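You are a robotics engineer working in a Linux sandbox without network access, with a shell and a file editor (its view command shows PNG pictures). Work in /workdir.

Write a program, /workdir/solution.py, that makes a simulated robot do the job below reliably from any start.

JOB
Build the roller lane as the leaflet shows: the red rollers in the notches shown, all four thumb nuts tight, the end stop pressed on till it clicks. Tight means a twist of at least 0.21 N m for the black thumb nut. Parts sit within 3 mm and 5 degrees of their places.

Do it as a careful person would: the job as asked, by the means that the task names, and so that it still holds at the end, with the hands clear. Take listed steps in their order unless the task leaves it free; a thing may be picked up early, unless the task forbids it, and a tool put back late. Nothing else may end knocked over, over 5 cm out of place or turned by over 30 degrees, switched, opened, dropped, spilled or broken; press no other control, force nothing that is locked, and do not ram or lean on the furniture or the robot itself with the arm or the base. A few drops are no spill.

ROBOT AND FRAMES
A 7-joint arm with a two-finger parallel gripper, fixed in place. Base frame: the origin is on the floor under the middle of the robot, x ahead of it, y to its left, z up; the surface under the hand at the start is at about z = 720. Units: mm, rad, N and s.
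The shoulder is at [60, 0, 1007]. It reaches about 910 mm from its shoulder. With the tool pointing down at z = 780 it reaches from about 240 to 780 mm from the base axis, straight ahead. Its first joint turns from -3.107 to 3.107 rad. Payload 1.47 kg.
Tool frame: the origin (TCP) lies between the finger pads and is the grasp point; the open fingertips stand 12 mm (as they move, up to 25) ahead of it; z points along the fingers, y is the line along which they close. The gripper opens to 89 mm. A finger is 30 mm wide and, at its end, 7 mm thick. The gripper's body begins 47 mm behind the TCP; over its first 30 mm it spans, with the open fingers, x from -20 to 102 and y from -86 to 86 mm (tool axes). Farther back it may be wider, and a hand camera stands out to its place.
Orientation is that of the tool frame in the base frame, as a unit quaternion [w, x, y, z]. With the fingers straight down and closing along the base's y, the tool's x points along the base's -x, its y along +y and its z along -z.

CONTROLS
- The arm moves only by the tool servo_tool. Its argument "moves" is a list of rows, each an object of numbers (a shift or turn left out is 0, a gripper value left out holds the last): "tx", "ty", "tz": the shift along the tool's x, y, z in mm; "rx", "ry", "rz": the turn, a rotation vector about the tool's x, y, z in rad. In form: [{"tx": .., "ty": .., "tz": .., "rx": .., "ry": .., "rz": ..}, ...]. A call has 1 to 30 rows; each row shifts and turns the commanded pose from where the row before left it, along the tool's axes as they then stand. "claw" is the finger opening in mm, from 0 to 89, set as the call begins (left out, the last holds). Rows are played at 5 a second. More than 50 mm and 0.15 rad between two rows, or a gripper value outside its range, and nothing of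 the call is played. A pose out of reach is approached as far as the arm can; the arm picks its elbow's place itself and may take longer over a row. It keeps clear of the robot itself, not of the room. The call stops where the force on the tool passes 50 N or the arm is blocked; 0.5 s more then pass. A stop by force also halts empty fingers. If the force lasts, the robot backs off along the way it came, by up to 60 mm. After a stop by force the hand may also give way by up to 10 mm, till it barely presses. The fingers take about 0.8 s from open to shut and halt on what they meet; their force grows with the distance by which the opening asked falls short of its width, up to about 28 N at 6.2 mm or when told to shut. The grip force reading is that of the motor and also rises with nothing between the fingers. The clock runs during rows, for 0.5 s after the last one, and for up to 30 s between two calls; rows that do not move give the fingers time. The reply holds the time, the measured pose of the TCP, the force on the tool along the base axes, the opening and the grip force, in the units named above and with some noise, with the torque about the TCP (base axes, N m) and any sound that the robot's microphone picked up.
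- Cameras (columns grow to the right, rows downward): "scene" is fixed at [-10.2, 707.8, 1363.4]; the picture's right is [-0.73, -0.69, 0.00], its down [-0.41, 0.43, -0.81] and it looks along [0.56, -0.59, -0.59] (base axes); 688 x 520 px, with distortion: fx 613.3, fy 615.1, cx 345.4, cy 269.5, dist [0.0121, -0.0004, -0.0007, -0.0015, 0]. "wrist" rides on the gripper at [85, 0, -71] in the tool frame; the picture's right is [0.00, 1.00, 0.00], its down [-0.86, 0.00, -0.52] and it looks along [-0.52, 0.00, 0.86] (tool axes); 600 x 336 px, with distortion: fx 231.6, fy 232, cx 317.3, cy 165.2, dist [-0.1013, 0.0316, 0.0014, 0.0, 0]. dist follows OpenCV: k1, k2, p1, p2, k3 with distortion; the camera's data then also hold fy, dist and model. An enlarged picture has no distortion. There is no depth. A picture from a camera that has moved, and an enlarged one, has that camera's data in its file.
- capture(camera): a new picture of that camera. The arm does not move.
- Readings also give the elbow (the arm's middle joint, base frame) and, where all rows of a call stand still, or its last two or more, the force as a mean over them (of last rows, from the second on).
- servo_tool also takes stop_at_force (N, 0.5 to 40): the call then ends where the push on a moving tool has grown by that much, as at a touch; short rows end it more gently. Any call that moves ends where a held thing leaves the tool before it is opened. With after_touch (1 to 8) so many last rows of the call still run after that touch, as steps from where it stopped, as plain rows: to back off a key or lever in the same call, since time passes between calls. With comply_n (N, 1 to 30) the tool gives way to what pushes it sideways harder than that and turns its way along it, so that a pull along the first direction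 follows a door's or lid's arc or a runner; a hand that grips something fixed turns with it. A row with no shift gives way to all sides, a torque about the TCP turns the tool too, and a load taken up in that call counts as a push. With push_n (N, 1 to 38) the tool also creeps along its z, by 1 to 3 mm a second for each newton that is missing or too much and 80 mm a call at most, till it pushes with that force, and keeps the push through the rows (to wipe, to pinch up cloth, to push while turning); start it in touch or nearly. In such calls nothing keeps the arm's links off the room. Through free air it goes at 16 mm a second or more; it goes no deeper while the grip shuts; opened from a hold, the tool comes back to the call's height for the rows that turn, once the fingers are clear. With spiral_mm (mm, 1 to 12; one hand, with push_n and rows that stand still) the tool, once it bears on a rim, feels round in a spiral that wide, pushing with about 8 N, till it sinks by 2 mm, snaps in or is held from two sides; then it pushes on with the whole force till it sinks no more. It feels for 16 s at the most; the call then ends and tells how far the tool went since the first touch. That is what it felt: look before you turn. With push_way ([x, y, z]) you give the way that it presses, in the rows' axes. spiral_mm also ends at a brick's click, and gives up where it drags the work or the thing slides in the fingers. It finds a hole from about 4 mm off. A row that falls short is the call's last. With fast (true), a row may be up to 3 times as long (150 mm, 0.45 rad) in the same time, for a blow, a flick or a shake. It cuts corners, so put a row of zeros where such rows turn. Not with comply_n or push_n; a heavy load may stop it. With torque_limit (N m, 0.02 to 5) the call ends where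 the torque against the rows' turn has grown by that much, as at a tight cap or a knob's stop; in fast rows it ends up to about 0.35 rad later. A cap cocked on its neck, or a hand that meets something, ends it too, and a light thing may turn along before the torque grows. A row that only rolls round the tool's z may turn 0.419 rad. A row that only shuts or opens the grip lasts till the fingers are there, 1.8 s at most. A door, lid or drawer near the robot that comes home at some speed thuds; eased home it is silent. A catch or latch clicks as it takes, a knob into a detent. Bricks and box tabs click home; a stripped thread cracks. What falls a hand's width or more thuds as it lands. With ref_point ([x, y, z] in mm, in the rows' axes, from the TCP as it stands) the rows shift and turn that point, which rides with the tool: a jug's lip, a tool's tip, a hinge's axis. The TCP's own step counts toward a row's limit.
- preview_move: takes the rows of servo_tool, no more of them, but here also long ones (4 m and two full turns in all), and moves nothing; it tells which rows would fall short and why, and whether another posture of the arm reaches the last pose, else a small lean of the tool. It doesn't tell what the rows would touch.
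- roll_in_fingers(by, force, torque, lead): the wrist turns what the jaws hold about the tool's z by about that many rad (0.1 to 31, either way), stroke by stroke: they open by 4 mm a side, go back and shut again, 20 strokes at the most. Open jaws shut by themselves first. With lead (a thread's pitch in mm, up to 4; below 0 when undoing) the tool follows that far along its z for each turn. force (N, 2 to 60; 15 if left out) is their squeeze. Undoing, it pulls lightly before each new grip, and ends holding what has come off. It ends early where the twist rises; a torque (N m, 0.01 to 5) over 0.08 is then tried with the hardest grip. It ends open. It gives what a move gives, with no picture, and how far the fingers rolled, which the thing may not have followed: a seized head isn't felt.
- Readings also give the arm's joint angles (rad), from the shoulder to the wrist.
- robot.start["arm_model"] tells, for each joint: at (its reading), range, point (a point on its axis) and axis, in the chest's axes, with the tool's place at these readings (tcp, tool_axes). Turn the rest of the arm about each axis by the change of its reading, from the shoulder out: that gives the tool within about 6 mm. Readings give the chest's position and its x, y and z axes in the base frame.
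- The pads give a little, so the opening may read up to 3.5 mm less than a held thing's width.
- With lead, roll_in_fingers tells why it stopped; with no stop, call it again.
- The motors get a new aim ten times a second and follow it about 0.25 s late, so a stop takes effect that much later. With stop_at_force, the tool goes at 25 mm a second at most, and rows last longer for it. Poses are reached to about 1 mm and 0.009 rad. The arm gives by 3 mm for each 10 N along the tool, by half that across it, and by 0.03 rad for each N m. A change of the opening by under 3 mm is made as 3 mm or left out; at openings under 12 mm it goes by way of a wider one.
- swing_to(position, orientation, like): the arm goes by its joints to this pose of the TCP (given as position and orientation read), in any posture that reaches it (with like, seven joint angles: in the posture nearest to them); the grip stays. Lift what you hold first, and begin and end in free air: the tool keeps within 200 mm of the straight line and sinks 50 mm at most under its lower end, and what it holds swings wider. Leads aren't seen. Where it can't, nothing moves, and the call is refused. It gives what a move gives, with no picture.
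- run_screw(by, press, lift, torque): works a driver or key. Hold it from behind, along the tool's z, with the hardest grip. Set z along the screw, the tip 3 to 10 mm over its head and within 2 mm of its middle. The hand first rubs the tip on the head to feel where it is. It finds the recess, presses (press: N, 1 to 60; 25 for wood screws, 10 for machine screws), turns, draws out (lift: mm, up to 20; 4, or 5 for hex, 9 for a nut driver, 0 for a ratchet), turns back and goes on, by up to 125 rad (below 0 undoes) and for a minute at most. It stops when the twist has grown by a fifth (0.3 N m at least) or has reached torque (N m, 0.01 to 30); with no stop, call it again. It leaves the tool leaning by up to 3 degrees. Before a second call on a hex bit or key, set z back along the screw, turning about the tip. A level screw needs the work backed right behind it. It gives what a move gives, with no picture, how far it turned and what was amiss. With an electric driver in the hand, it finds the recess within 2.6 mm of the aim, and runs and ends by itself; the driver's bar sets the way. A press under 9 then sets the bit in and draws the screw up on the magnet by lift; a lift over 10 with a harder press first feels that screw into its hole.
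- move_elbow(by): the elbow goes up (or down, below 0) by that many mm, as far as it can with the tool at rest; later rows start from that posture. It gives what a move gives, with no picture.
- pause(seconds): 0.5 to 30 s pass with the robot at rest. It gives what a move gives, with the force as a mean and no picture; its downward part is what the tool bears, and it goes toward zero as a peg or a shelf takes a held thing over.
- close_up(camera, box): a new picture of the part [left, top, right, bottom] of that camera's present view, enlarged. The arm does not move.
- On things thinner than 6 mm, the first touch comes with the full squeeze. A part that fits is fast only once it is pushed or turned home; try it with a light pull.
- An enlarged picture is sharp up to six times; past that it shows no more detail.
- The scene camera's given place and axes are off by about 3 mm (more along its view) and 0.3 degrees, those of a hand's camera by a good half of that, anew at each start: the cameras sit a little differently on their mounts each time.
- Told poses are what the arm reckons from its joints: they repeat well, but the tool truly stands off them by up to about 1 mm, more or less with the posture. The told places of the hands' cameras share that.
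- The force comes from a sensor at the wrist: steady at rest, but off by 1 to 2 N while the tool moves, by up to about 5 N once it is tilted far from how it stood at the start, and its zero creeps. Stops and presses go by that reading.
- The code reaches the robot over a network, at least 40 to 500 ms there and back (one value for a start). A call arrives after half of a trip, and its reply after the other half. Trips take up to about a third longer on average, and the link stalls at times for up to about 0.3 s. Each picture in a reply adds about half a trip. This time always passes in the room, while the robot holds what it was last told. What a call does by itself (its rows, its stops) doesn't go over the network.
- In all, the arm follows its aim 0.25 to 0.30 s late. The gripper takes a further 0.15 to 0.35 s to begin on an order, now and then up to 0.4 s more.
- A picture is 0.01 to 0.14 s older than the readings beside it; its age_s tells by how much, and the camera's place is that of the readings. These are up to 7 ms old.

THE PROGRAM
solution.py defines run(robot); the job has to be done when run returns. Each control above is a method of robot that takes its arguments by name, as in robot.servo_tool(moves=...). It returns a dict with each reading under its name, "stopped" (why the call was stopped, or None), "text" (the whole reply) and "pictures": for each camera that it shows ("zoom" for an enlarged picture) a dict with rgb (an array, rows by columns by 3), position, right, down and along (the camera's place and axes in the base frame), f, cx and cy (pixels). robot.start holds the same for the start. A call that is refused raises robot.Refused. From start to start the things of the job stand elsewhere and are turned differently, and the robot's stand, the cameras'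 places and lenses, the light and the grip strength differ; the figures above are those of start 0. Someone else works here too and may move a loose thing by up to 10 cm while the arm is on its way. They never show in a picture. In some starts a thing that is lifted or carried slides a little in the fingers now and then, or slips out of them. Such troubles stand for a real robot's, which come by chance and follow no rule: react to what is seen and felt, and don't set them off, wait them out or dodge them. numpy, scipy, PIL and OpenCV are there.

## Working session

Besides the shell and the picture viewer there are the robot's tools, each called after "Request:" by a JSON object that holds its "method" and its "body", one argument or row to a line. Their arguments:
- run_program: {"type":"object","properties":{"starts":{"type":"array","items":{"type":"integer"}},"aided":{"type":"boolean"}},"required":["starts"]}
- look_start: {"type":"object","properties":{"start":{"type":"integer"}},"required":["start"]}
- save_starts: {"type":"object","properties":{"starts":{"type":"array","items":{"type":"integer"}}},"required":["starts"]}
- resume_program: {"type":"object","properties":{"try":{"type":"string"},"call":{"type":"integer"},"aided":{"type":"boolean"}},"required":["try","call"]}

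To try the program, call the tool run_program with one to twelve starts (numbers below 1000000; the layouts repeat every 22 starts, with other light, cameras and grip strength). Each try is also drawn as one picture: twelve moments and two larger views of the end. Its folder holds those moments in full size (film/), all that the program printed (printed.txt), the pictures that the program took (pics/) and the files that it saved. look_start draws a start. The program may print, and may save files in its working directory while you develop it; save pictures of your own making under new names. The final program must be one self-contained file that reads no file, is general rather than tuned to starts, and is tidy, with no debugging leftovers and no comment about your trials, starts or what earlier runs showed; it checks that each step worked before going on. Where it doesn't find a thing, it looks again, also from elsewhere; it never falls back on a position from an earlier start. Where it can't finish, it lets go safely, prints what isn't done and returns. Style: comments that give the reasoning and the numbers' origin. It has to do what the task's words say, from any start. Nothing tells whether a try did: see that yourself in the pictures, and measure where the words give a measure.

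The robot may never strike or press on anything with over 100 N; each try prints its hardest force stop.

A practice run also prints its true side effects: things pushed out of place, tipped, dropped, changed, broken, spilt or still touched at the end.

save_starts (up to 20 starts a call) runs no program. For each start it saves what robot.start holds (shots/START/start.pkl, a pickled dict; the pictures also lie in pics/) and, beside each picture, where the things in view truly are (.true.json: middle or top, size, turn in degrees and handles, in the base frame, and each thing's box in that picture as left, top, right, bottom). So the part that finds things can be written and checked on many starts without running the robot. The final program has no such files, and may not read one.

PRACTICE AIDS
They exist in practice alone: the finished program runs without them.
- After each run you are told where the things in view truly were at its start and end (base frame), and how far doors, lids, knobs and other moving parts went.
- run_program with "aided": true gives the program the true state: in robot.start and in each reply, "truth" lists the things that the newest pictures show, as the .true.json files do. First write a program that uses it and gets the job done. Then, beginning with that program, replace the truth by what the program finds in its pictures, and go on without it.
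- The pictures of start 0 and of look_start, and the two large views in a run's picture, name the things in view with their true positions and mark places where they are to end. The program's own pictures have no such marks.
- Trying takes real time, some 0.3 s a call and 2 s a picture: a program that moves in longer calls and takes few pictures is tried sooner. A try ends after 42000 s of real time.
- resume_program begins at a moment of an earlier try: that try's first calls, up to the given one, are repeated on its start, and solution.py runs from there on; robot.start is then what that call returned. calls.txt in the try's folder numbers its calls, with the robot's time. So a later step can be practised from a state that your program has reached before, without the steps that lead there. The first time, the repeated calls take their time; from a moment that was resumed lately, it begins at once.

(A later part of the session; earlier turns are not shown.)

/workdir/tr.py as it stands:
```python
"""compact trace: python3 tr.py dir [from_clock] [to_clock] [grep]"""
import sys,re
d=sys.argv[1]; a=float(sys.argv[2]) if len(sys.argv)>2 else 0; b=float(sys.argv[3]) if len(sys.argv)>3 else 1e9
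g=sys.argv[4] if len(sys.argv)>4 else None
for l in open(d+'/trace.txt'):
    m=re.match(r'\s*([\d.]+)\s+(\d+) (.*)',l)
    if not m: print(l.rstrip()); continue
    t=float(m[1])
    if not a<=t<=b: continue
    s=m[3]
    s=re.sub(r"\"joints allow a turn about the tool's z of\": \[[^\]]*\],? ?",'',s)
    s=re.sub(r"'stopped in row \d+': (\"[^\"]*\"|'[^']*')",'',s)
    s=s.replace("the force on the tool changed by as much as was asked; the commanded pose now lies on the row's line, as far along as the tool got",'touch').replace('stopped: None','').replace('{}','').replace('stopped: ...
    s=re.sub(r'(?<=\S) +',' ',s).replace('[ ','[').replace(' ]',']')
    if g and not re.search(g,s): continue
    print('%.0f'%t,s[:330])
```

```bash
cd /workdir && cat src/20_view.py
```

```text
# ---------------------------------------------------------------------------------------------
# Pictures
# ---------------------------------------------------------------------------------------------
def told_pose(picture):
    """A picture's camera as told: x to the right, y down, z along the view."""
    axes = np.array([picture['right'], picture['down'], picture['along']], float).T
    return pose(picture['position'], Rotation.from_matrix(axes).as_matrix())


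class Camera:
    """What stays the same in all pictures of one camera: its mounting error and colour cast."""

    def __init__(self, picture):
        self.lens = picture
        self.error = np.eye(4)
        # The brightest greyish pixels are the white table; they give the white balance.
        pixels = cv2.blur(picture['rgb'].astype(np.float32), (5, 5)).reshape(-1, 3)
        low, high = pixels.min(axis=1), pixels.max(axis=1)
        grey = pixels[(low > 0.75 * high) & (high < 250)]
        white = np.median(grey[grey.sum(axis=1) >= np.percentile(grey.sum(axis=1), 70)], axis=0)
        self.gains = (200.0 / white).astype(np.float32)


class View:
    """One picture, with the means to go between its pixels and the base frame."""

    def __init__(self, picture, camera, tool=None, opening=None):
        self.camera, self.tool = camera, tool
        self.told = told_pose(picture)
        self.image = picture['rgb'].astype(np.float32) * camera.gains
        self.size = np.array(self.image.shape[1::-1])
        self.focal = np.array([picture['f'], picture.get('fy', picture['f'])])
        self.centre = np.array([picture['cx'], picture['cy']])
        self.distortion = np.array(picture.get('dist', np.zeros(5)), float)
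        self.smoothed = {}
        self.free = np.ones(self.image.shape[:2], np.uint8)
        for corners in hand_boxes(round(opening))[1][:18] if tool is not None else ():
            self.hide(carry(tool, corners))             # the fingers and the body

    def hide(self, corners):
        """Leaves out of account what lies behind a convex thing."""
        ends = np.array(list(itertools.combinations(corners, 2)))
        pixels, depth = self.project(np.vstack(np.linspace(ends[:, 0], ends[:, 1], 12)))
        if (depth > 10).any():
            hull = cv2.convexHull(np.clip(pixels[depth > 10], -9999, 9999).astype(np.int32))
            cv2.fillConvexPoly(self.free, hull, 0)

    @property
    def pose(self):
        return self.told @ self.camera.error

    @property
    def eye(self):
        return self.pose[:3, 3]

    def project(self, points):
        """The pixels and depths of points, by OpenCV's lens model."""
        local = carry(inverse(self.pose), points)
        depth = local[..., 2]
        x, y = np.moveaxis(np.clip(local[..., :2] / np.maximum(depth, 1)[..., None], -9, 9), -1, 0)
        k1, k2, p1, p2, k3 = self.distortion
        square = np.minimum(x * x + y * y, 4.0)     # the model holds only within the picture
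        gain = 1 + square * (k1 + square * (k2 + square * k3))
        bent = np.stack([x * gain + 2 * p1 * x * y + p2 * (square + 2 * x * x),
                         y * gain + 2 * p2 * x * y + p1 * (square + 2 * y * y)], axis=-1)
        return bent * self.focal + self.centre, depth

    def rays(self, pixels):
        plain = ((np.asarray(pixels, float) - self.centre) / self.focal).reshape(-1, 1, 2)
        plain = cv2.undistortPoints(plain, np.eye(3), self.distortion)[:, 0]
        return unit(np.c_[plain, np.ones(len(plain))] @ self.pose[:3, :3].T)

    def at_height(self, point, height):
        """Where the line of sight through a point reaches another height."""
        sight = point - self.eye
        return self.eye + sight * (height - self.eye[2]) / sight[2]

    def shows(self, points, margin=2):
        pixels, depth = self.project(points)
        inside = ((pixels >= margin) & (pixels <= self.size - 1 - margin)).all(axis=-1)
        u, v = np.moveaxis(np.clip(pixels, 0, self.size - 1).astype(int), -1, 0)
        return inside & (depth > 10) & (self.free[v, u] > 0)

    def sample(self, pixels, blur=0.7):
        """The colours at pixels, from the picture smoothed by about `blur` pixels."""
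        level = max(0, int(round(2 * np.log2(blur / 0.7))))
        if level not in self.smoothed:
            self.smoothed[level] = cv2.GaussianBlur(self.image, (0, 0), 0.7 * 2 ** (level / 2))
        grid = pixels.astype(np.float32).reshape(len(pixels), -1, 2)
        colours = cv2.remap(self.smoothed[level], grid, None, cv2.INTER_LINEAR,
                            borderMode=cv2.BORDER_REPLICATE)
        return colours.reshape(pixels.shape[:-1] + (3,))

    def colours(self, points):
        """The colours at those of the points that show."""
        points = points[self.shows(points)]
        return self.sample(self.project(points)[0]) if len(points) else np.zeros((0, 3))

    def find_edges(self, points, tangents, reach):
        """Looks up to `reach` mm to both sides of outline points for the picture's edge.

        Gives for each point the edge's offset in pixels, its contrast, how the offset changes
        as the point moves (pixels per mm along the base axes), and the reach in pixels."""
        pixels, depth = self.project(points)
        along = unit(self.project(points + 0.2 * tangents)[0] - pixels)
        across = along[:, ::-1] * (1, -1)
        span = max(2.0, reach * self.focal[0] / np.median(depth))
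        blur = max(0.7, span / 7)
        step = max(0.5, blur / 2)
        offsets = step * np.arange(-int(span / step) - 3, int(span / step) + 4)
        grid = (pixels[:, None, None] + offsets[:, None, None] * across[:, None, None]
                + (np.arange(-2, 3) * max(1.0, blur))[:, None] * along[:, None, None])
        profile = self.sample(grid, blur).mean(axis=2)
        slope = np.linalg.norm(profile[:, 4:] - profile[:, :-4], axis=2)
        contrast = slope / (np.linalg.norm(profile, axis=2).mean(axis=1, keepdims=True) + 50)
        before, here, after = contrast[:, :-2], contrast[:, 1:-1], contrast[:, 2:]
        offsets = offsets[3:-3]
        # Of several edges, prefer the near one unless it is much the weaker.
        merit = np.sqrt(here) * ((here >= before) & (here > after)) * np.exp(-(offsets / span) ** 2)
        best = np.arange(len(points)), merit.argmax(axis=1)
        bend = np.minimum(before[best] - 2 * here[best] + after[best], -1e-9)
        offset = offsets[best[1]] + step * np.clip((before[best] - after[best]) / (2 * bend), -1, 1)
        change = np.stack([((self.project(points + 0.1 * axis)[0] - pixels) * across).sum(axis=1)
                           for axis in np.eye(3)], axis=1) / 0.1
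        return offset, here[best] * (merit[best] > 0), change, span


# ---------------------------------------------------------------------------------------------
# Outlines: the edges of a thing that show from an eye point, in the thing's own frame.
# A stroke is an array of rows (point, tangent).
# ---------------------------------------------------------------------------------------------
def line(a, b, spacing=4.0):
    a, b = np.array(a, float), np.array(b, float)
    count = max(2, int(np.linalg.norm(b - a) / spacing))
    points = a + np.outer((np.arange(count) + 1) / (count + 1), b - a)
    return np.c_[points, np.tile(unit(b - a), (count, 1))]


def polygon(corners, z, spacing=4.0):
    return [line((*a, z), (*b, z), spacing) for a, b in zip(corners, corners[1:] + corners[:1])]


def rectangle(x, y, half_x, half_y):
    return [(x + i * half_x, y + j * half_y) for i, j in ((1, 1), (-1, 1), (-1, -1), (1, -1))]


def ring(x, y, z, radius, count):
    angles = np.arange(count) * 2 * np.pi / count
    cos, sin, zero = np.cos(angles), np.sin(angles), np.zeros(count)
    return np.c_[x + radius * cos, y + radius * sin, z + zero, -sin, cos, zero]


def cylinder(eye, radius, low, high, count, spacing):
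    """The two flanks of a cylinder about z, and what shows of its two rims."""
    aside = np.arccos(min(1.0, radius / max(np.hypot(*eye[:2]), 1e-6)))
    strokes = [line((radius * np.cos(a), radius * np.sin(a), low),
                    (radius * np.cos(a), radius * np.sin(a), high), spacing)
               for a in (heading(eye) - aside, heading(eye) + aside) if aside > 0]
    for z, faces_eye in ((low, eye[2] < low), (high, eye[2] > high)):
        rim = ring(0, 0, z, radius, count)
        strokes.append(rim[faces_eye | (rim[:, :2] @ eye[:2] > radius ** 2)])
    return strokes


def bar_outline(kind, eye):
    length, width, top = HALF[kind]
    strokes = [ring(x, 0, top, HOLE, 16) for x in (-STUD_X, STUD_X)]
    cuts = [x + side * NOTCH_MOUTH for x in NOTCHES for side in (1, -1)] if kind == 'rail' else []
    ends = [length] + cuts + [-length]
    for a, b in zip(ends[::2], ends[1::2]):
        strokes += polygon(rectangle((a + b) / 2, 0, (a - b) / 2, width), top)
    return np.vstack(strokes)


def roller_outline(kind, eye):
    eye = eye[[1, 2, 0]]            # drawn about z, then turned to lie along x
    length, radius, _ = HALF[kind]
    strokes = cylinder(eye, radius, -SLEEVE, SLEEVE, 28, 4.0)
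    for end in (-1, 1):
        pin = np.vstack(cylinder(eye, PIN, *sorted((end * (SLEEVE + 2), end * length)), 8, 3.0))
        if end * eye[2] > SLEEVE:
            strokes.append(pin)
        else:                       # of the far pin, only what the sleeve does not hide
            share = (end * SLEEVE - pin[:, 2]) / (eye[2] - pin[:, 2])
            passing = pin[:, :2] + share[:, None] * (eye[:2] - pin[:, :2])
            strokes.append(pin[np.linalg.norm(passing, axis=1) > radius + 1])
    return np.vstack(strokes)[:, [2, 0, 1, 5, 3, 4]]


def nut_outline(kind, eye):
    # The knurl's mean radius is 13.8. A chamfer of 1 mm leads in to the top face, whose crisp
    # rim stands for the knurl's upper edge on the near side.
    bottom, top = NUT_HEAD
    flanks = np.vstack(cylinder(eye, 13.8, bottom, top - 1, 36, 2.5))
    face = ring(0, 0, top, 13.05, 36)
    near = [points[:, :2] @ eye[:2] > 150 for points in (flanks, face)]
    strokes = [flanks[~(near[0] & (flanks[:, 2] == top - 1) & (eye[2] > top))], face[near[1] & (eye[2] > top)]]
    if abs(eye[2]) > 0.3 * np.linalg.norm(eye):
        strokes.append(ring(0, 0, np.sign(eye[2]) * top, 3.25, 20))
    if eye[2] < bottom:
        strokes.append(ring(0, 0, -top, 8.0, 14))       # the collar underneath
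    return np.vstack(strokes)


def stud_outline(kind, eye):
    return ring(0, 0, 0, 2.05, 40)      # its flat top


def stop_outline(kind, eye):
    half, strokes = np.array(HALF[kind]), []
    for axis, i, j in itertools.product(range(3), (-1, 1), (-1, 1)):
        signs = np.roll((0, i, j), axis)
        if (signs * eye > half).any():      # a face at this edge shows
            reach = np.eye(3)[axis] * half
            strokes.append(line(signs * half - reach, signs * half + reach))
    return np.vstack(strokes)


def flat_outline(kind, eye):
    corners = {'arrow': ARROW, 'mat': rectangle(0, 0, *MAT_HALF), 'panel': rectangle(0, 0, *PANEL_HALF)}
    return np.vstack(polygon(corners[kind], 0, 2.0 if kind == 'arrow' else 4.0))


OUTLINES = {'rail': bar_outline, 'guide': bar_outline, 'white': roller_outline,
            'red': roller_outline, 'nut': nut_outline, 'stop': stop_outline, 'stud': stud_outline,
            'arrow': flat_outline, 'mat': flat_outline, 'panel': flat_outline}


class Lane(Part):
    """The plate, and the parts that are built onto it with their poses in its frame."""

    def __init__(self, where):
        super().__init__('lane', where)
        self.built = []
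        self.bare = False           # whether to leave the parts out of the outline

    def parts(self):
        return [part.at(self.pose @ part.pose) for part in self.built]

    def outline(self, eye):
        """What shows of the rim, the arrow, the studs' tops and the parts."""
        strokes = [(None, np.vstack(polygon(rectangle(0, 0, *PLATE_HALF), 0) + polygon(ARROW, 0, 2.0)))]
        for part in [] if self.bare else self.built:
            own = part.outline(carry(inverse(part.pose), eye))
            strokes.append((part, np.c_[carry(part.pose, own[:, :3]), own[:, 3:] @ part.pose[:3, :3].T]))
        shown = [stud_outline('stud', eye) + (x, y, STUD_TOP, 0, 0, 0) for x, y in STUDS]
        for owner, stroke in strokes:
            for part in self.built:
                if part is not owner:
                    stroke = stroke[~part.hides(stroke[:, :3], eye)]
            shown.append(stroke)
        return np.vstack(shown)

    def surface(self):
        studs = [tube_points(3, 0, STUD_TOP) + (x, y, 0) for x, y in STUDS]
        tab = box_points(-np.array(TAB_HALF), np.array(TAB_HALF), 4.0) + (TAB_X, 0, TAB_HALF[2])
        return carry(self.pose, np.vstack(studs + [tab] + [part.surface() for part in self.built]))


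# ---------------------------------------------------------------------------------------------
# Fitting outlines to pictures
# ---------------------------------------------------------------------------------------------
FAINT = 0.035       # the least contrast that is an edge; grain stays under about 0.02


def edges_of(view, part, reach):
    """The outline's points that show in a view, and what View.find_edges gives for them."""
    outline = part.outline(carry(inverse(part.pose), view.eye))
    points, tangents = carry(part.pose, outline[:, :3]), outline[:, 3:] @ part.pose[:3, :3].T
    shown = view.shows(points, 4)
    if shown.sum() < 6:
        return None
    return (points[shown],) + view.find_edges(points[shown], tangents[shown], reach)


def support(views, part):
    """The share of an outline that lies on an edge of the views, to 0.7 mm or a pixel."""
    found = filter(None, (edges_of(view, part, 1.5) for view in views))
    hits = [(np.abs(offset) < span / 2) & (contrast > FAINT) for _, offset, contrast, _, span in found]
    return float(np.concatenate(hits).mean()) if hits else 0.0


def fit(views, start, slack, reaches, camera=None):
    """Moves the part `start` so that its outline lies on the edges in the views.

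    `slack` is how far off it may be: three shifts and three turns in its own axes. Each of
    `reaches` is one round, which looks that far for edges. With `camera`, that camera's
    mounting error is estimated along with the pose."""
    part = start.at(start.pose)
    mount_slack = (3, 3, 3, 0.006, 0.006, 0.006) if camera else ()     # twice what the task tells
    stiffness = 1 / np.square(np.r_[slack, mount_slack])
    for reach in reaches:
        rows, offsets, weights, spans = [], [], [], []
        for view in views:
            found = edges_of(view, part, reach)
            if found is None:
                continue
            points, offset, contrast, change, span = found
            # How the offsets answer to shifts and turns of the thing and, opposite, of the camera.
            columns = [sign * answer @ frame[:3, :3]
                       for sign, frame in ((1, part.pose), (-1, view.pose))[:2 if camera else 1]
                       for answer in (change, np.cross(points - frame[:3, 3], change))]
            rows.append(np.hstack(columns))
            offsets.append(offset)
            # Neighbouring points err alike, so a view counts as 12 of them at the most.
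            weights.append(np.clip(contrast / FAINT / 2 - 0.3, 0, 1) * min(1, 12 / len(offset)))
            spans.append(np.full(len(offset), span))
        if not rows:
            break
        rows, offsets, weights, spans = map(np.concatenate, (rows, offsets, weights, spans))
        moved = [inverse(start.pose) @ part.pose] + ([camera.error] if camera else [])
        strain = np.concatenate([np.r_[m[:3, 3], turn_vector(m[:3, :3])] for m in moved])
        step = np.zeros(len(stiffness))
        for share in (1.0, 0.5, 0.3, 0.2):          # Cauchy weights that narrow step by step
            scale = np.maximum(0.5, share * spans)
            weight = weights / (1 + ((offsets - rows @ step) / scale) ** 2) / scale ** 2
            step = np.linalg.solve(rows.T @ (rows * weight[:, None]) + np.diag(stiffness),
                                   rows.T @ (weight * offsets) - stiffness * strain)
        part.pose = part.pose @ pose(step[:3], turn(step[3:6]))
        if camera:
            camera.error = camera.error @ pose(step[6:9], turn(step[9:]))
    part.quality = support(views, part)
    return part


def slides(shift, yaw):
    """The slack of a thing that stays level at its height."""
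    return shift, shift, 0.01, 1e-5, 1e-5, yaw


def best_fit(views, starts, slack, reaches):
    return max((fit(views, start, slack, reaches) for start in starts), key=lambda part: part.quality)
```

```bash
cd /workdir && cat src/30_find.py src/35_leaflet.py; ls runs; python3 tr.py runs/015_start0 0 100000 | cut -c1-230 | head -120
```

```text
# ---------------------------------------------------------------------------------------------
# Finding things: colour on a level plan proposes places, and the outline's fit confirms them
# ---------------------------------------------------------------------------------------------
def ramp(value, low, high):
    return np.clip((value - low) / (high - low), 0, 1)


def likeness(kind, colours):
    """How much colours look like a thing's, from 0 to 1, whatever the lighting.

    The bounds lie well outside the spread of the log ratios measured on each thing."""
    red, green, blue = np.moveaxis(np.log(np.maximum(colours, 0) + 8), -1, 0)
    reddish, yellowish = red - green, green - blue
    if kind == 'plate':
        return ramp(np.minimum(-reddish, yellowish), -0.01, 0.04) * ramp(yellowish, 0.5, 0.35)
    if kind == 'red':
        return ramp(reddish, 0.4, 0.7) * ramp(yellowish, 0.45, 0.25)
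    if kind == 'stop':
        return ramp(reddish, 0.35, 0.55) * ramp(yellowish, 0.3, 0.5)
    if kind == 'guide':
        return ramp(yellowish, 0.35, 0.65) * ramp(reddish, 0.5, 0.35)
    grey = ramp(np.abs(reddish), 0.3, 0.15) * ramp(np.abs(yellowish), 0.3, 0.15)
    if kind == 'nut':
        return grey * ramp(green, np.log(170), np.log(30))
    bright = grey * ramp(green, np.log(40), np.log(280))
    if kind == 'white':     # a little warmer than the table, which is as bright
        return bright * (0.8 + 0.2 * ramp(red - blue, -0.04, 0.04))
    return bright


def plan(views, area, height, cell):
    """The views laid out as one level plan: its points and colours, NaN where nothing shows.

    Each cell comes from the view that sees it most steeply. Past 55 degrees from straight
    down, upright things are stretched beyond recognition."""
    x, y = np.meshgrid(*(np.arange(low, high, cell) for low, high in area))
    points = np.dstack([x, y, np.full_like(x, height)])
    colours, steepest = np.full(points.shape, np.nan), np.full(x.shape, np.cos(np.radians(55)))
    for view in views:
        steep = unit(view.eye - points)[..., 2]
        take = view.shows(points) & (steep > steepest)
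        blur = max(0.7, 0.3 * cell * view.focal[0] / (view.eye[2] - height))
        colours[take] = view.sample(view.project(points)[0], blur)[take]
        steepest[take] = steep[take]
    return points, colours


def across_rectangle(inner, outer, along, ends):
    """Pairs of points, one inside and one outside, across the sides and ends of a rectangle."""
    return ([((x, side * inner[1]), (x, side * outer[1])) for x in along for side in (1, -1)]
            + [((side * inner[0], y), (side * outer[0], y)) for y in ends for side in (1, -1)])


def across_circle(x, inner, outer):
    return list(zip(ring(x, 0, 0, inner, 12)[:, :2], ring(x, 0, 0, outer, 12)[:, :2]))


ROLLER_PAIRS = across_rectangle((52, 2), (66, 14), np.linspace(-48, 48, 7), (-6, 0, 6))
BAR_PAIRS = across_rectangle((215, 2), (228, 14), NOTCHES[1:] + 19, (-3, 0, 3)) + [
    ((side * x, 0), (side * STUD_X, 0)) for side in (1, -1) for x in (190, 196, 214)]
# For each kind: the height of its widest part over the table, the plan's cell, the step between
# angles in degrees, the contrast that is half a vote, and the pairs of points.
STENCILS = {
    'plate': (12, 6.0, 4, 0.2, across_rectangle((208, 66), (240, 97), np.linspace(-180, 180, 9), (-50, -30, 30, 50))),
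    'white': (17, 3.0, 6, 0.025, ROLLER_PAIRS),
    'red': (17, 3.0, 6, 0.2, ROLLER_PAIRS),
    'guide': (21, 3.0, 1.2, 0.2, BAR_PAIRS),
    'rail': (34, 3.0, 1.2, 0.04, BAR_PAIRS + [((x + side * 14, 0), (x, 0)) for x in NOTCHES for side in (1, -1)]),
    'nut': (16, 2.0, 180, 0.06, across_circle(0, 9, 22) + across_circle(0, 5, 26)),
    'stop': (30, 4.0, 180, 0.2, across_circle(0, 9, 60))}


def proposals(views, area, kind, least=0.45):
    """The poses at which most of a kind's pairs have its colour on the inside, best first."""
    height, cell, step, half_vote, pairs = STENCILS[kind]
    points, colours = plan(views, area, TABLE + height, cell)
    border = int(np.abs(pairs).max() * 1.1 / cell) + 2
    cue = np.pad(likeness(kind, colours).astype(np.float32) / half_vote, border, constant_values=np.nan)
    rows, columns = points.shape[:2]
    angles, answers = np.radians(np.arange(0, 180, step)), []
    for angle in angles:
        answer = np.zeros((rows, columns), np.float32)
        for pair in np.rint(np.array(pairs) @ turn(0, 0, angle)[:2, :2].T / cell).astype(int) + border:
            inner, outer = (cue[v:v + rows, u:u + columns] for u, v in pair)
            contrast = np.fmax(inner - outer, 0)        # what does not show counts as 0
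            answer += contrast / (contrast + 1)
        answers.append(answer / len(pairs))
    answer, angle = np.max(answers, axis=0), angles[np.argmax(answers, axis=0)]
    smooth = answer + ndimage.gaussian_filter(answer, 1.0)      # puts a plateau's peak in its middle
    peaks = (smooth == ndimage.maximum_filter(smooth, int(22 / cell) | 1)) & (answer > least)
    return [pose(points[peak], turn(0, 0, angle[peak]))
            for peak in sorted(zip(*np.nonzero(peaks)), key=lambda peak: -smooth[peak])]


def find_plate(view):
    """The bare plate's arrow, in a green rectangle of the right size; None if there is none."""
    starts = [Part('arrow', place @ turned(0, 0, flip)) for flip in (0, np.pi)
              for place in proposals([view], ((150, 950), (-650, 650)), 'plate')[:3]]
    if starts:
        arrow = best_fit([view], starts, (20, 20, 2, 0.002, 0.002, 0.05), (8, 6, 4, 3, 2))
        return arrow if arrow.quality > 0.85 else None      # the wrong way round it gets 0.75
    return None


def has_colour(views, part):
    """Whether most of a part's body has its colour."""
    half = np.array(HALF[part.kind])
    extent = np.array({'nut': (6, 6, 0), 'stop': half / 2}.get(part.kind, (0.88 * half[0] if part.kind in BARS else 45, 0, 0)))
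    top = UP * (half[2] if part.kind in BARS else 3 if part.kind == 'nut' else 0)
    points = carry(part.pose, box_points(-extent, extent, 12) + top)
    colours = np.vstack([view.colours(points) for view in views])
    least = {'nut': 0.2, 'rail': 0.25}.get(part.kind, 0.4)
    return len(colours) > 0 and np.mean(likeness(part.kind, colours) > least) > 0.6


def ways_to_lie(part):
    """Poses round a roughly known one from which to fit a part, so that one fit ends right."""
    if part.kind == 'stop':         # on its foot, its broad face or its narrow side
        foot = part.middle * (1, 1, 0) + UP * part.corners()[:, 2].min()
        poses = [pose(foot + UP * HALF['stop'][up], turn(0, 0, yaw) @ turn_onto(np.eye(3)[up], UP))
                 for up in range(3) for yaw in np.radians(np.arange(0, 180, 30))]
    elif part.kind == 'nut':        # on its collar, tipped onto its rim, on its side or on its head
        tips = [(0, 0)] + [(0.7, way) for way in range(0, 360, 60)]
        tips += [(np.pi / 2, way) for way in range(0, 360, 45)] + [(np.pi, 0)]
        poses = [pose(part.middle, turn(0, 0, np.radians(way)) @ turn(tip, 0, 0)) for tip, way in tips]
    elif part.kind in ROLLERS:
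        poses = [part.pose @ turned(0, 0, yaw) for yaw in (-0.07, 0.07)]
    else:                           # a rail looks much the same one notch farther along
        poses = [part.pose @ pose((along, 0, 0)) for along in (-76, -38, 38, 76) if part.kind == 'rail']
    return [part] + [part.at(where) for where in poses]


# How far a rough pose may be off: three shifts and three turns in the part's axes.
ROUGH = {'rail': (8, 5, 3, 0.02, 0.01, 0.03), 'guide': (8, 5, 3, 0.02, 0.01, 0.03),
         'white': (8, 5, 4, 1e-4, 0.12, 0.1), 'red': (8, 5, 4, 1e-4, 0.12, 0.1),
         'nut': (5, 5, 5, 0.4, 0.4, 1e-4), 'stop': (20, 20, 20, 0.3, 0.3, 0.3)}

# The least quality of a part seen from afar. Flat faces show nearly all of their outline; the
# shaded flanks of round things fade into the mat or the table.
LIKELY = {'rail': 0.8, 'guide': 0.75, 'stop': 0.72, 'white': 0.42, 'red': 0.42, 'nut': 0.45}


def find_parts(views, area, kinds, lane):
    """The loose parts of these kinds that show in an area, the surest first."""
    found = []
    for kind in kinds:
        for place in proposals(views, area, kind)[:3 * KIT[kind] + 12]:
            spot = place[:3, 3]
            near = sorted((view for view in views if view.shows(spot[None], 8)[0]),
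                          key=lambda view: -unit(view.eye - spot)[2])[:3]
            # A part that fell onto the lane lies higher, by up to the guides' tops.
            on_lane = (np.abs(carry(inverse(lane.pose), spot))[:2] < np.add(PLATE_HALF, 20)).all()
            feet = TABLE + MAT + np.array((6, 22, 38, 50) if on_lane else (-1,))
            starts = [Part(kind, pose(view.at_height(spot, foot + HALF[kind][2]), place[:3, :3]))
                      for view in near[:1] for foot in feet]
            if not starts or not has_colour(near[:1], starts[0]) or is_known(starts, found + lane.parts()):
                continue
            if kind != 'nut':       # its tilt takes a closer look
                starts = [other for start in starts for other in ways_to_lie(start)]
            part = best_fit(near, starts, ROUGH[kind], (18, 13) * (kind == 'stop') + (9, 6, 4, 3, 2))
            if part.quality > LIKELY[kind] and has_colour(near, part) and not is_known([part], found + lane.parts()):
                found.append(part)
    return sorted(found, key=lambda part: -part.quality)


def is_known(guesses, parts):
    """Whether a guess lies within a known part, or is that part itself a little off."""
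    return any(part.gap_to(guess.middle) < (3 if part.kind == guess.kind else 0)
               for part in parts for guess in guesses)


# ---------------------------------------------------------------------------------------------
# The leaflet
# ---------------------------------------------------------------------------------------------
def dark_quadrilaterals(view):
    """The poses that the leaflet's drawing "from above" would have at each dark four-sided patch."""
    shade = cv2.GaussianBlur(view.image.min(axis=2), (0, 0), 0.7)
    paper = ndimage.grey_closing(shade, size=int(view.focal[0] / 8))
    patches = cv2.findContours((shade < 0.62 * paper).astype(np.uint8), cv2.RETR_EXTERNAL,
                               cv2.CHAIN_APPROX_NONE)[0]
    drawn = np.c_[rectangle(0, 0, *PANEL_HALF), np.zeros(4)]
    for patch in sorted(patches, key=cv2.contourArea, reverse=True)[:12]:
        rays = view.rays(patch[:, 0]) @ view.pose[:3, :3]
        hull = cv2.convexHull((rays[:, :2] / rays[:, 2:] * 1000).astype(np.float32))
        corners = cv2.approxPolyDP(hull, 0.03 * cv2.arcLength(hull, True), True)[::-1, 0]
        for first in range(4) if len(corners) == 4 and cv2.contourArea(patch) > 1000 else ():
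            _, tilt, shift = cv2.solvePnP(drawn, np.roll(corners, first, axis=0) / np.float64(1000),
                                            np.eye(3), None, flags=cv2.SOLVEPNP_SQPNP)
            yield view.pose @ pose(shift[:, 0], turn(tilt))


def read_panel(view):
    """The red rollers' notches and the drawing's pose, or None if the view does not show them.

    The drawing has the lane's own proportions, so the colours are read at the lane's places."""
    for start in dark_quadrilaterals(view):
        panel = fit([view], Part('panel', start), (5, 5, 20, 0.2, 0.1, 0.05), (3, 2, 1, 1))

        def colours(xs, ys):
            spots = np.array([[(x, y, 0) for y in ys] for x in xs]) * PANEL_HALF[0] / PLATE_HALF[0]
            return view.sample(view.project(carry(panel.pose, spots))[0]).mean(axis=1)

        rollers, gaps = colours(NOTCHES, (-40, 40)), colours(NOTCHES[1:] + 19, (-40, 40))
        red = likeness('red', rollers) > 0.3
        white = rollers[:, 1] > 1.25 * np.median(gaps[:, 1])
        stop, no_stop = likeness('stop', colours((TAB_X, -TAB_X), (-10, 10)))
        if panel.quality > 0.6 and red.sum() == KIT['red'] and (red != white).all() and stop > no_stop + 0.3:
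            upright = panel.pose @ turned(0, 0, np.pi * (panel.pose[2, 1] < 0))
            return np.nonzero(red)[0].tolist(), upright
    return None
002_start0
003_start0
004_start0
005_start0
006_start0
007_start0
008_start0
009_start0
009_start1
009_start10
009_start11
009_start2
009_start3
009_start4
009_start5
009_start6
009_start7
009_start8
009_start9
010_start0
011_start0
012_start0
012_start1
013_start1
014_start1
015_start0
016_start0
017_start0
0 . pause {'seconds': 0.5} pos [645.3, 291.8, 850.0] F [-0.7, 0.0, 0.4] M [-0.02, -0.1, 0.01] op 26.4 {'mean force': [-0.7, 0.0, 0.4]}
700 install nut [205. 71. 52.25] call 443
700  inspect nut [332. -53. 2.] tilt 0.00 q 0.90 call 443
708   fit inspect nut views [0, 1] q 0.95 [0.96 0.94] moved [0.53 -0.34 0.53] [-1.1 12.7 -0.]
708   fit inspect nut views [0, 1] q 0.95 [0.96 0.94] moved [0.09 0.01 -0.] [-0. 0. -0.]
708  pick nut [332.63 -53.33 2.52] tilt 0.00 q 0.95 call 447
711   fit pick nut views [0, 1, 2] q 0.94 [0.96 0.92 0.95] moved [0.03 0.1 0.] [0. 0. -0.]
712   . feel{ 5.0} pos [627.7, 352.0, 754.9] F [-0.2, 0.2, 0.6] M [-0.05, -0.04, 0.02] op 44.4 
720   held [0.12 -0. 20.85] x [0.87 -0.49 0.] z [0. 0. -1.] open 28.0 lean [-0. -0. 0.] joints [0.69 0.88 -0.2 1.24 0.18 1.04 -0.59] model roll -0.50
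723  measure_hold call 455
723   fit measure_hold nut views [3] q 1.00 [1.] moved [-0.77 0.86 0.02] [8.6 8.8 0.]
723   held [-0.97 -0.37 20.82] x [0.87 -0.49 0.01] z [0.01 0. -1.] open 28.0 lean [0. 0. 0.] joints [0.81 0.26 -0.35 2.1 0.13 0.8 -0.16] model roll -0.07
723  fit check_lane lane views [4] q 0.83 [0.83] moved [0.9 0.14 0.] [0. 0. -0.6]
723  aim_at_stud [205. 71. 58.25] call 457
723   fit aim_at_stud stud views [5] q 0.78 [0.78] moved [0.72 -0.46 -0.] [-0. 0. 0.]
730  settle calls 3 miss [-0.17 -0.31 -0.1] [-1.6 3.1 0.9]
730  lower [504.17 224.71 810.8] call 462
730   . feel{ 4.0} pos [504.7, 224.5, 818.8] F [-0.3, -0.1, 0.8] M [0.0, -0.06, 0.01] op 28.0 row 7: touch 
732   . servo_tool {'push_n': 6.0, 'spiral_mm': 2.0, 'push_way': [-0.01283436507532545, -0.0028396426560871016, 0.9999136040192168]} pos [502.7, 225.0, 810.9] F [0.0, 0.7, 0.7] M [0.03, -0.03, 0.01] op 28.0 row 3: it sank and bear
736   -> True
740  tighten [205. 71. 52.25] call 467
742   settle calls 1 miss [-0.32 -0.12 -0.07] [-0.4 2. 3.3]
742   . feel{ 5.0} pos [503.5, 224.3, 812.6] F [0.0, 0.1, 1.0] M [-0.03, 0.0, 0.02] op 42.0 
745   . roll_in_fingers {'by': 31.0, 'lead': 1.0, 'torque': 0.3} pos [502.4, 224.3, 809.9] F [-0.2, 0.2, 0.8] M [-0.04, -0.02, 0.0] op 41.6 {'mean force': [-0.25, 0.27, 0.79], 'fingers rolled': 19.024, 'strokes': 7}
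809   . roll_in_fingers {'by': 31.0, 'lead': 1.0, 'torque': 0.3} pos [502.5, 224.6, 806.4] F [-0.3, 0.0, 0.7] M [0.0, -0.04, 0.0] op 41.2 {'mean force': [-0.36, -0.05, 0.49], 'fingers rolled': 15.708, 'strokes': 6}
871   . roll_in_fingers {'by': 31.0, 'lead': 1.0, 'torque': 0.3} pos [502.8, 224.7, 805.7] F [0.3, -0.3, 0.5] M [0.03, 0.04, 0.0] op 41.2 stopped: the twist at the wrist rose to the torque asked for {'mean force': [0.14, -0.07, 0.
904   . roll_in_fingers {'by': 1.0, 'lead': 1.0, 'torque': 0.3} pos [503.0, 224.7, 805.7] F [-0.2, 0.0, 0.9] M [0.0, -0.02, 0.0] op 41.2 stopped: the twist at the wrist rose to the torque asked for {'mean force': [-0.01, -0.04, 0.
918  confirm nut [205. 71. 52.25] call 475
918   measure_lane call 475
931    fit measure_lane lane views [6, 7, 8, 9] q 0.89 [0.85 0.97 0.9 0.84] moved [-0.13 0.04 -0.] [-0. -0. 1.1]
931    fit measure_lane lane views [6, 7, 8, 9] q 1.00 [1. 1. 1. 1.] moved [-0.29 0.05 -0.] [0. 0. 0.9]
939   fit seen_on_seat nut views [10, 11] q 0.96 [0.95 0.97] moved [0.57 -0.24 0.16] [-0. 3.6 -0.]
939 install nut [-205. 71. 52.25] call 487
939  inspect nut [-331.76 -52.74 2.] tilt 0.00 q 0.90 call 487
945   fit inspect nut views [12, 13] q 0.94 [0.92 0.96] moved [-0.16 -0.13 1.05] [-1.8 -0. -1571.]
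945   fit inspect nut views [12, 13] q 0.94 [0.92 0.95] moved [-0.01 0. 0.] [-0. -0. 0.]
945  pick nut [-331.92 -52.86 3.05] tilt 0.00 q 0.94 call 491
948   fit pick nut views [12, 13, 14] q 0.93 [0.92 0.94 0.92] moved [0.01 0.05 0.04] [-0. 0. -0.]
949   . feel{ 5.0} pos [627.5, -312.6, 755.7] F [0.3, 0.0, 1.0] M [-0.01, 0.04, 0.0] op 44.4 
958   held [0.05 -0. 21.06] x [0.92 -0.39 0.] z [0. 0. -1.] open 27.6 lean [-0. 0. 0.] joints [-0.14 0.87 -0.53 1.36 0.46 1.03 -0.35] model roll -0.10
961  measure_hold call 499
961   fit measure_hold nut views [15] q 1.00 [1.] moved [-0.68 0.66 -0.16] [4.3 8. 0.]
961   held [-0.84 -0.35 21.22] x [0.92 -0.39 0.01] z [0.01 0. -1.] open 27.6 lean [-0. 0. 0.] joints [0.25 0.25 -0.66 2.16 0.21 0.79 -0.15] model roll 0.00
961  fit check_lane lane views [16] q 0.87 [0.87] moved [1.06 -0.51 0.] [0. 0. -1.1]
961  aim_at_stud [-205. 71. 58.25] call 501
961   fit aim_at_stud stud views [17] q 1.00 [1.] moved [0.41 -0.31 -0.] [-0. 0. 0.]
964  settle calls 1 miss [0.09 0.09 -0.26] [1.9 -1.1 -3.]
964  lower [504.41 -185.89 810.96] call 504
964   . feel{ 4.0} pos [504.9, -185.8, 819.5] F [0.1, 0.1, 1.4] M [-0.01, 0.03, 0.0] op 27.6 row 7: touch 
966   . servo_tool {'push_n': 6.0, 'spiral_mm': 2.0, 'push_way': [-0.009532627897501653, 6.396446409070984e-06, 0.9999545634499866]} pos [502.7, -185.1, 811.5] F [0.7, -0.4, 1.3] M [0.05, 0.03, 0.0] op 27.6 row 3: it sank and bear
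971   -> True
974  tighten [-205. 71. 52.25] call 509
979   settle calls 2 miss [0.14 -0.37 0.47] [-2.3 -1.6 -3.6]
979   . feel{ 5.0} pos [503.7, -184.9, 811.6] F [-0.1, -0.2, 1.1] M [0.03, -0.01, -0.01] op 41.6 
981   . roll_in_fingers {'by': 31.0, 'lead': 1.0, 'torque': 0.3} pos [502.4, -185.0, 807.3] F [0.3, -0.1, 0.7] M [0.02, 0.04, 0.0] op 41.2 {'mean force': [0.18, -0.08, 0.62], 'fingers rolled': 19.199, 'strokes': 7}
1046   . roll_in_fingers {'by': 31.0, 'lead': 1.0, 'torque': 0.3} pos [502.1, -185.2, 804.0] F [0.0, -0.1, 0.6] M [0.01, 0.0, 0.0] op 41.2 {'mean force': [0.12, -0.16, 0.06], 'fingers rolled': 15.708, 'strokes': 6}
1109   . roll_in_fingers {'by': 31.0, 'lead': 1.0, 'torque': 0.3} pos [501.8, -184.9, 802.9] F [-0.1, 0.3, 0.3] M [-0.04, -0.01, 0.0] op 41.2 stopped: the twist at the wrist rose to the torque asked for {'mean force': [-0.13, 0.16
1134   . roll_in_fingers {'by': 1.0, 'lead': 1.0, 'torque': 0.3} pos [501.8, -184.9, 802.6] F [0.3, 0.0, 0.7] M [0.01, 0.05, 0.0] op 41.2 stopped: the twist at the wrist rose to the torque asked for {'mean force': [0.22, 0.23, 0.7
1149  confirm nut [-205. 71. 52.25] call 518
1149   measure_lane call 518
1160    fit measure_lane lane views [18, 19, 20, 21] q 0.90 [0.92 0.92 0.87 0.87] moved [-0.25 0.91 -0.] [0. -0. -3.4]
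1160    fit measure_lane lane views [18, 19, 20, 21] q 1.00 [1. 1. 1. 1.] moved [-0.34 0.96 -0.] [0. -0. -3.7]
1167   fit seen_on_seat nut views [22, 23] q 0.97 [0.99 0.96] moved [0.3 -0.64 0.64] [0.9 2.7 0.]
1167 install nut [-205. -71. 52.25] call 530
1167  inspect nut [-280.42 -125.49 -2.] tilt 0.00 q 0.90 call 530
1172   fit inspect nut views [24, 25] q 0.92 [0.9 0.94] moved [-1.11 -0.23 -0.85] [-1.5 -1.4 -525.3]
1172   fit inspect nut views [24, 25] q 0.92 [0.9 0.94] moved [-0.02 0. 0.] [-0. -0. 0.]
1172  pick nut [-281.55 -125.71 -2.85] tilt 0.00 q 0.92 call 534
1176   straighten call 535
1182   . servo_tool {'claw': 44.0} pos [696.3, -262.3, 827.6] F [-2.2, 1.0, 0.6] M [-0.13, -0.23, 0.01] op 44.0 row 12: the force on the tool passed its limit at 50 N (the readings are from after the stop); the commanded pose is n
1185   !! SETBACK the arm was stopped (stopped in row 12: the force on the tool passed its limit at 50 N (the readings are from after the stop); the commanded pose is now the measured one)
1185 recover call 539
1186  straighten call 540
1191  survey call 543
1211   loose stop [394. -53. 26.] 1.00; nut [-281. -126. -2.] 0.88; nut [283. -100. -1.] 0.74
1211 install nut [-205. -71. 52.25] call 557
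1211  inspect nut [-280.82 -125.98 -2.02] tilt 0.09 q 0.88 call 557
1220   fit inspect nut views [32, 33] q 0.90 [0.9 0.91] moved [-0.33 -0.74 -1.27] [-7.3 91.8 -0.1]
1220   fit inspect nut views [32, 33] q 0.90 [0.9 0.91] moved [-0. 0.02 -0.01] [-0. 0. 0.]
1220  pick nut [-281.52 -125.76 -3.32] tilt 0.00 q 0.90 call 561
1223   fit pick nut views [32, 33, 34] q 0.90 [0.91 0.92 0.87] moved [-0.04 0.02 0.12] [-0. -0. -0.]
1225   . feel{ 5.0} pos [697.7, -261.7, 747.7] F [0.0, -0.2, 0.9] M [0.04, 0.01, 0.0] op 44.0 {'stops so far': '1, the hardest at 50 N'}
1234   held [1.27 0. 19.41] x [0.95 -0.32 -0.] z [-0. 0. -1.] open 27.6 lean [0. 0. 0.] joints [-0.22 1.01 -0.31 1.04 0.29 1.13 -0.2] model roll -0.07
1237  measure_hold call 569
1237   fit measure_hold nut views [35] q 0.97 [0.97] moved [-1.08 0.74 0.08] [5.4 13. 0.]
1237   held [0.01 -0.36 19.33] x [0.95 -0.32 0.01] z [0.01 0. -1.] open 27.6 lean [0.01 0.01 0.] joints [-0.01 0.64 -0.39 1.55 0.28 1.01 -0.15] model roll 0.01
1237  fit check_lane lane views [36] q 0.89 [0.89] moved [0.77 -0.08 -0.] [0. 0. -0.3]
1237  aim_at_stud [-205. -71. 58.25] call 571
1237   fit aim_at_stud stud views [37] q 1.00 [1.] moved [0.27 -0.53 -0.] [-0. 0. 0.]
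1245  settle calls 4 miss [0.08 -0.34 -0.31] [0.6 1.8 1.6]
1245  lower [644.42 -185.76 809.11] call 577
1245   . feel{ 4.0} pos [644.7, -186.4, 817.3] F [-0.1, 0.4, 1.4] M [-0.05, -0.01, 0.01] op 27.6 row 7: touch {'stops so far': '1, the hardest at 50 N', }
1247   . servo_tool {'push_n': 6.0, 'spiral_mm': 2.0, 'push_way': [-0.011943877212643079, -0.00040313836169295146, 0.9999285880884646]} pos [642.9, -184.6, 809.0] F [0.6, -1.3, 1.3] M [0.09, 0.02, 0.02] op 27.2 row 3: it sank and 
1253   -> True
1257  tighten [-205. -71. 52.25] call 582
1259   settle calls 1 miss [0.13 -0.3 -0.08] [-5.7 2.8 3.1]
1259   . feel{ 5.0} pos [644.5, -186.0, 812.2] F [-0.1, 0.2, 0.9] M [-0.03, -0.01, 0.0] op 42.4 {'stops so far': '1, the hardest at 50 N'}
1262   . roll_in_fingers {'by': 31.0, 'lead': 1.0, 'torque': 0.3} pos [644.2, -185.5, 809.1] F [0.1, 0.0, 1.4] M [0.0, 0.02, -0.01] op 41.2 {'mean force': [-0.7, -0.46, 0.5], 'stops so far': '1, the hardest at 50 N', 'fingers roll
1326   . roll_in_fingers {'by': 31.0, 'lead': 1.0, 'torque': 0.3} pos [643.3, -185.5, 805.7] F [0.1, -0.2, 0.7] M [0.04, 0.03, 0.0] op 41.2 {'mean force': [0.12, -0.31, 0.88], 'stops so far': '1, the hardest at 50 N', 'fingers rol
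1388   . roll_in_fingers {'by': 31.0, 'lead': 1.0, 'torque': 0.3} pos [644.1, -185.2, 804.9] F [0.0, 0.1, 1.0] M [-0.01, 0.01, 0.01] op 41.2 stopped: the twist at the wrist rose to the torque asked for {'mean force': [0.13, 0.17, 
1423   . roll_in_fingers {'by': 1.0, 'lead': 1.0, 'torque': 0.3} pos [644.1, -185.1, 805.0] F [0.3, 0.0, 1.1] M [-0.01, 0.05, 0.0] op 41.2 stopped: the twist at the wrist rose to the torque asked for {'mean force': [0.24, 0.03, 0.
1436  confirm nut [-205. -71. 52.25] call 590
1436   measure_lane call 590
1449    fit measure_lane lane views [38, 39, 40, 41] q 0.87 [0.87 0.87 0.89 0.86] moved [0.87 0.86 -0.] [-0. 0. 0.6]
1449    fit measure_lane lane views [38, 39, 40, 41] q 1.00 [1. 1. 1. 1.] moved [0.73 0.89 0.] [-0. 0. 0.4]
1457   fit seen_on_seat nut views [42, 43] q 0.97 [0.97 0.96] moved [-0.53 -0.54 0.42] [2. 2.4 -0.]
1457 install nut [205. -71. 52.25] call 602
1457  inspect nut [281.67 -100.78 -1.2] tilt 0.14 q 0.74 call 602
1464   fit inspect nut views [44, 45] q 0.91 [0.95 0.87] moved [-1.78 0.65 0.82] [57.5 770.3 -11.]
1464  pick nut [282.31 -98.9 -0.63] tilt 0.63 q 0.91 call 606
1472   fit pick nut views [44, 45, 46] q 0.89 [0.95 0.9 0.84] moved [0.05 -0.08 -0.01] [-0.7 -9.4 -0.]
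1473   . feel{ 5.0} pos [675.4, 302.9, 753.2] F [0.3, -0.1, 0.6] M [0.02, 0.05, 0.0] op 44.4 {'stops so far': '1, the hardest at 50 N'}
1481   held [2.04 -0. 22.39] x [-0.81 0.1 0.57] z [-0.57 -0. -0.82] open 27.6 lean [0. 0.01 0.] joints [0.13 1.05 0.6 1.05 -0.55 1.19 -2.35] model roll -2.59
1485  measure_hold call 614
1485   fit measure_hold nut views [47] q 1.00 [1.] moved [-0.53 -0.28 0.44] [-15.4 -27.8 -0.]
1485   held [2.2 -0.33 21.73] x [-0.83 0.1 0.55] z [-0.55 0.01 -0.83] open 27.6 lean [-0.35 -0.5 0.] joints [0.24 0.55 0.34 1.79 -1.06 0.85 -1.26] model roll -1.38
1485  fit check_lane lane views [48] q 0.80 [0.8] moved [1.02 0.72 -0.] [-0. -0. 0.1]
1485  measure_lane call 616
1499   fit measure_lane lane views [49, 50, 51, 52] q 0.90 [0.96 0.89 0.84 0.94] moved [0.19 0.02 -0.] [-0. 0. -0.]
1499   fit measure_lane lane views [49, 50, 51, 52] q 1.00 [1. 1. 1. 1.] moved [0.02 0.02 -0.] [-0. 0. -0.1]
```

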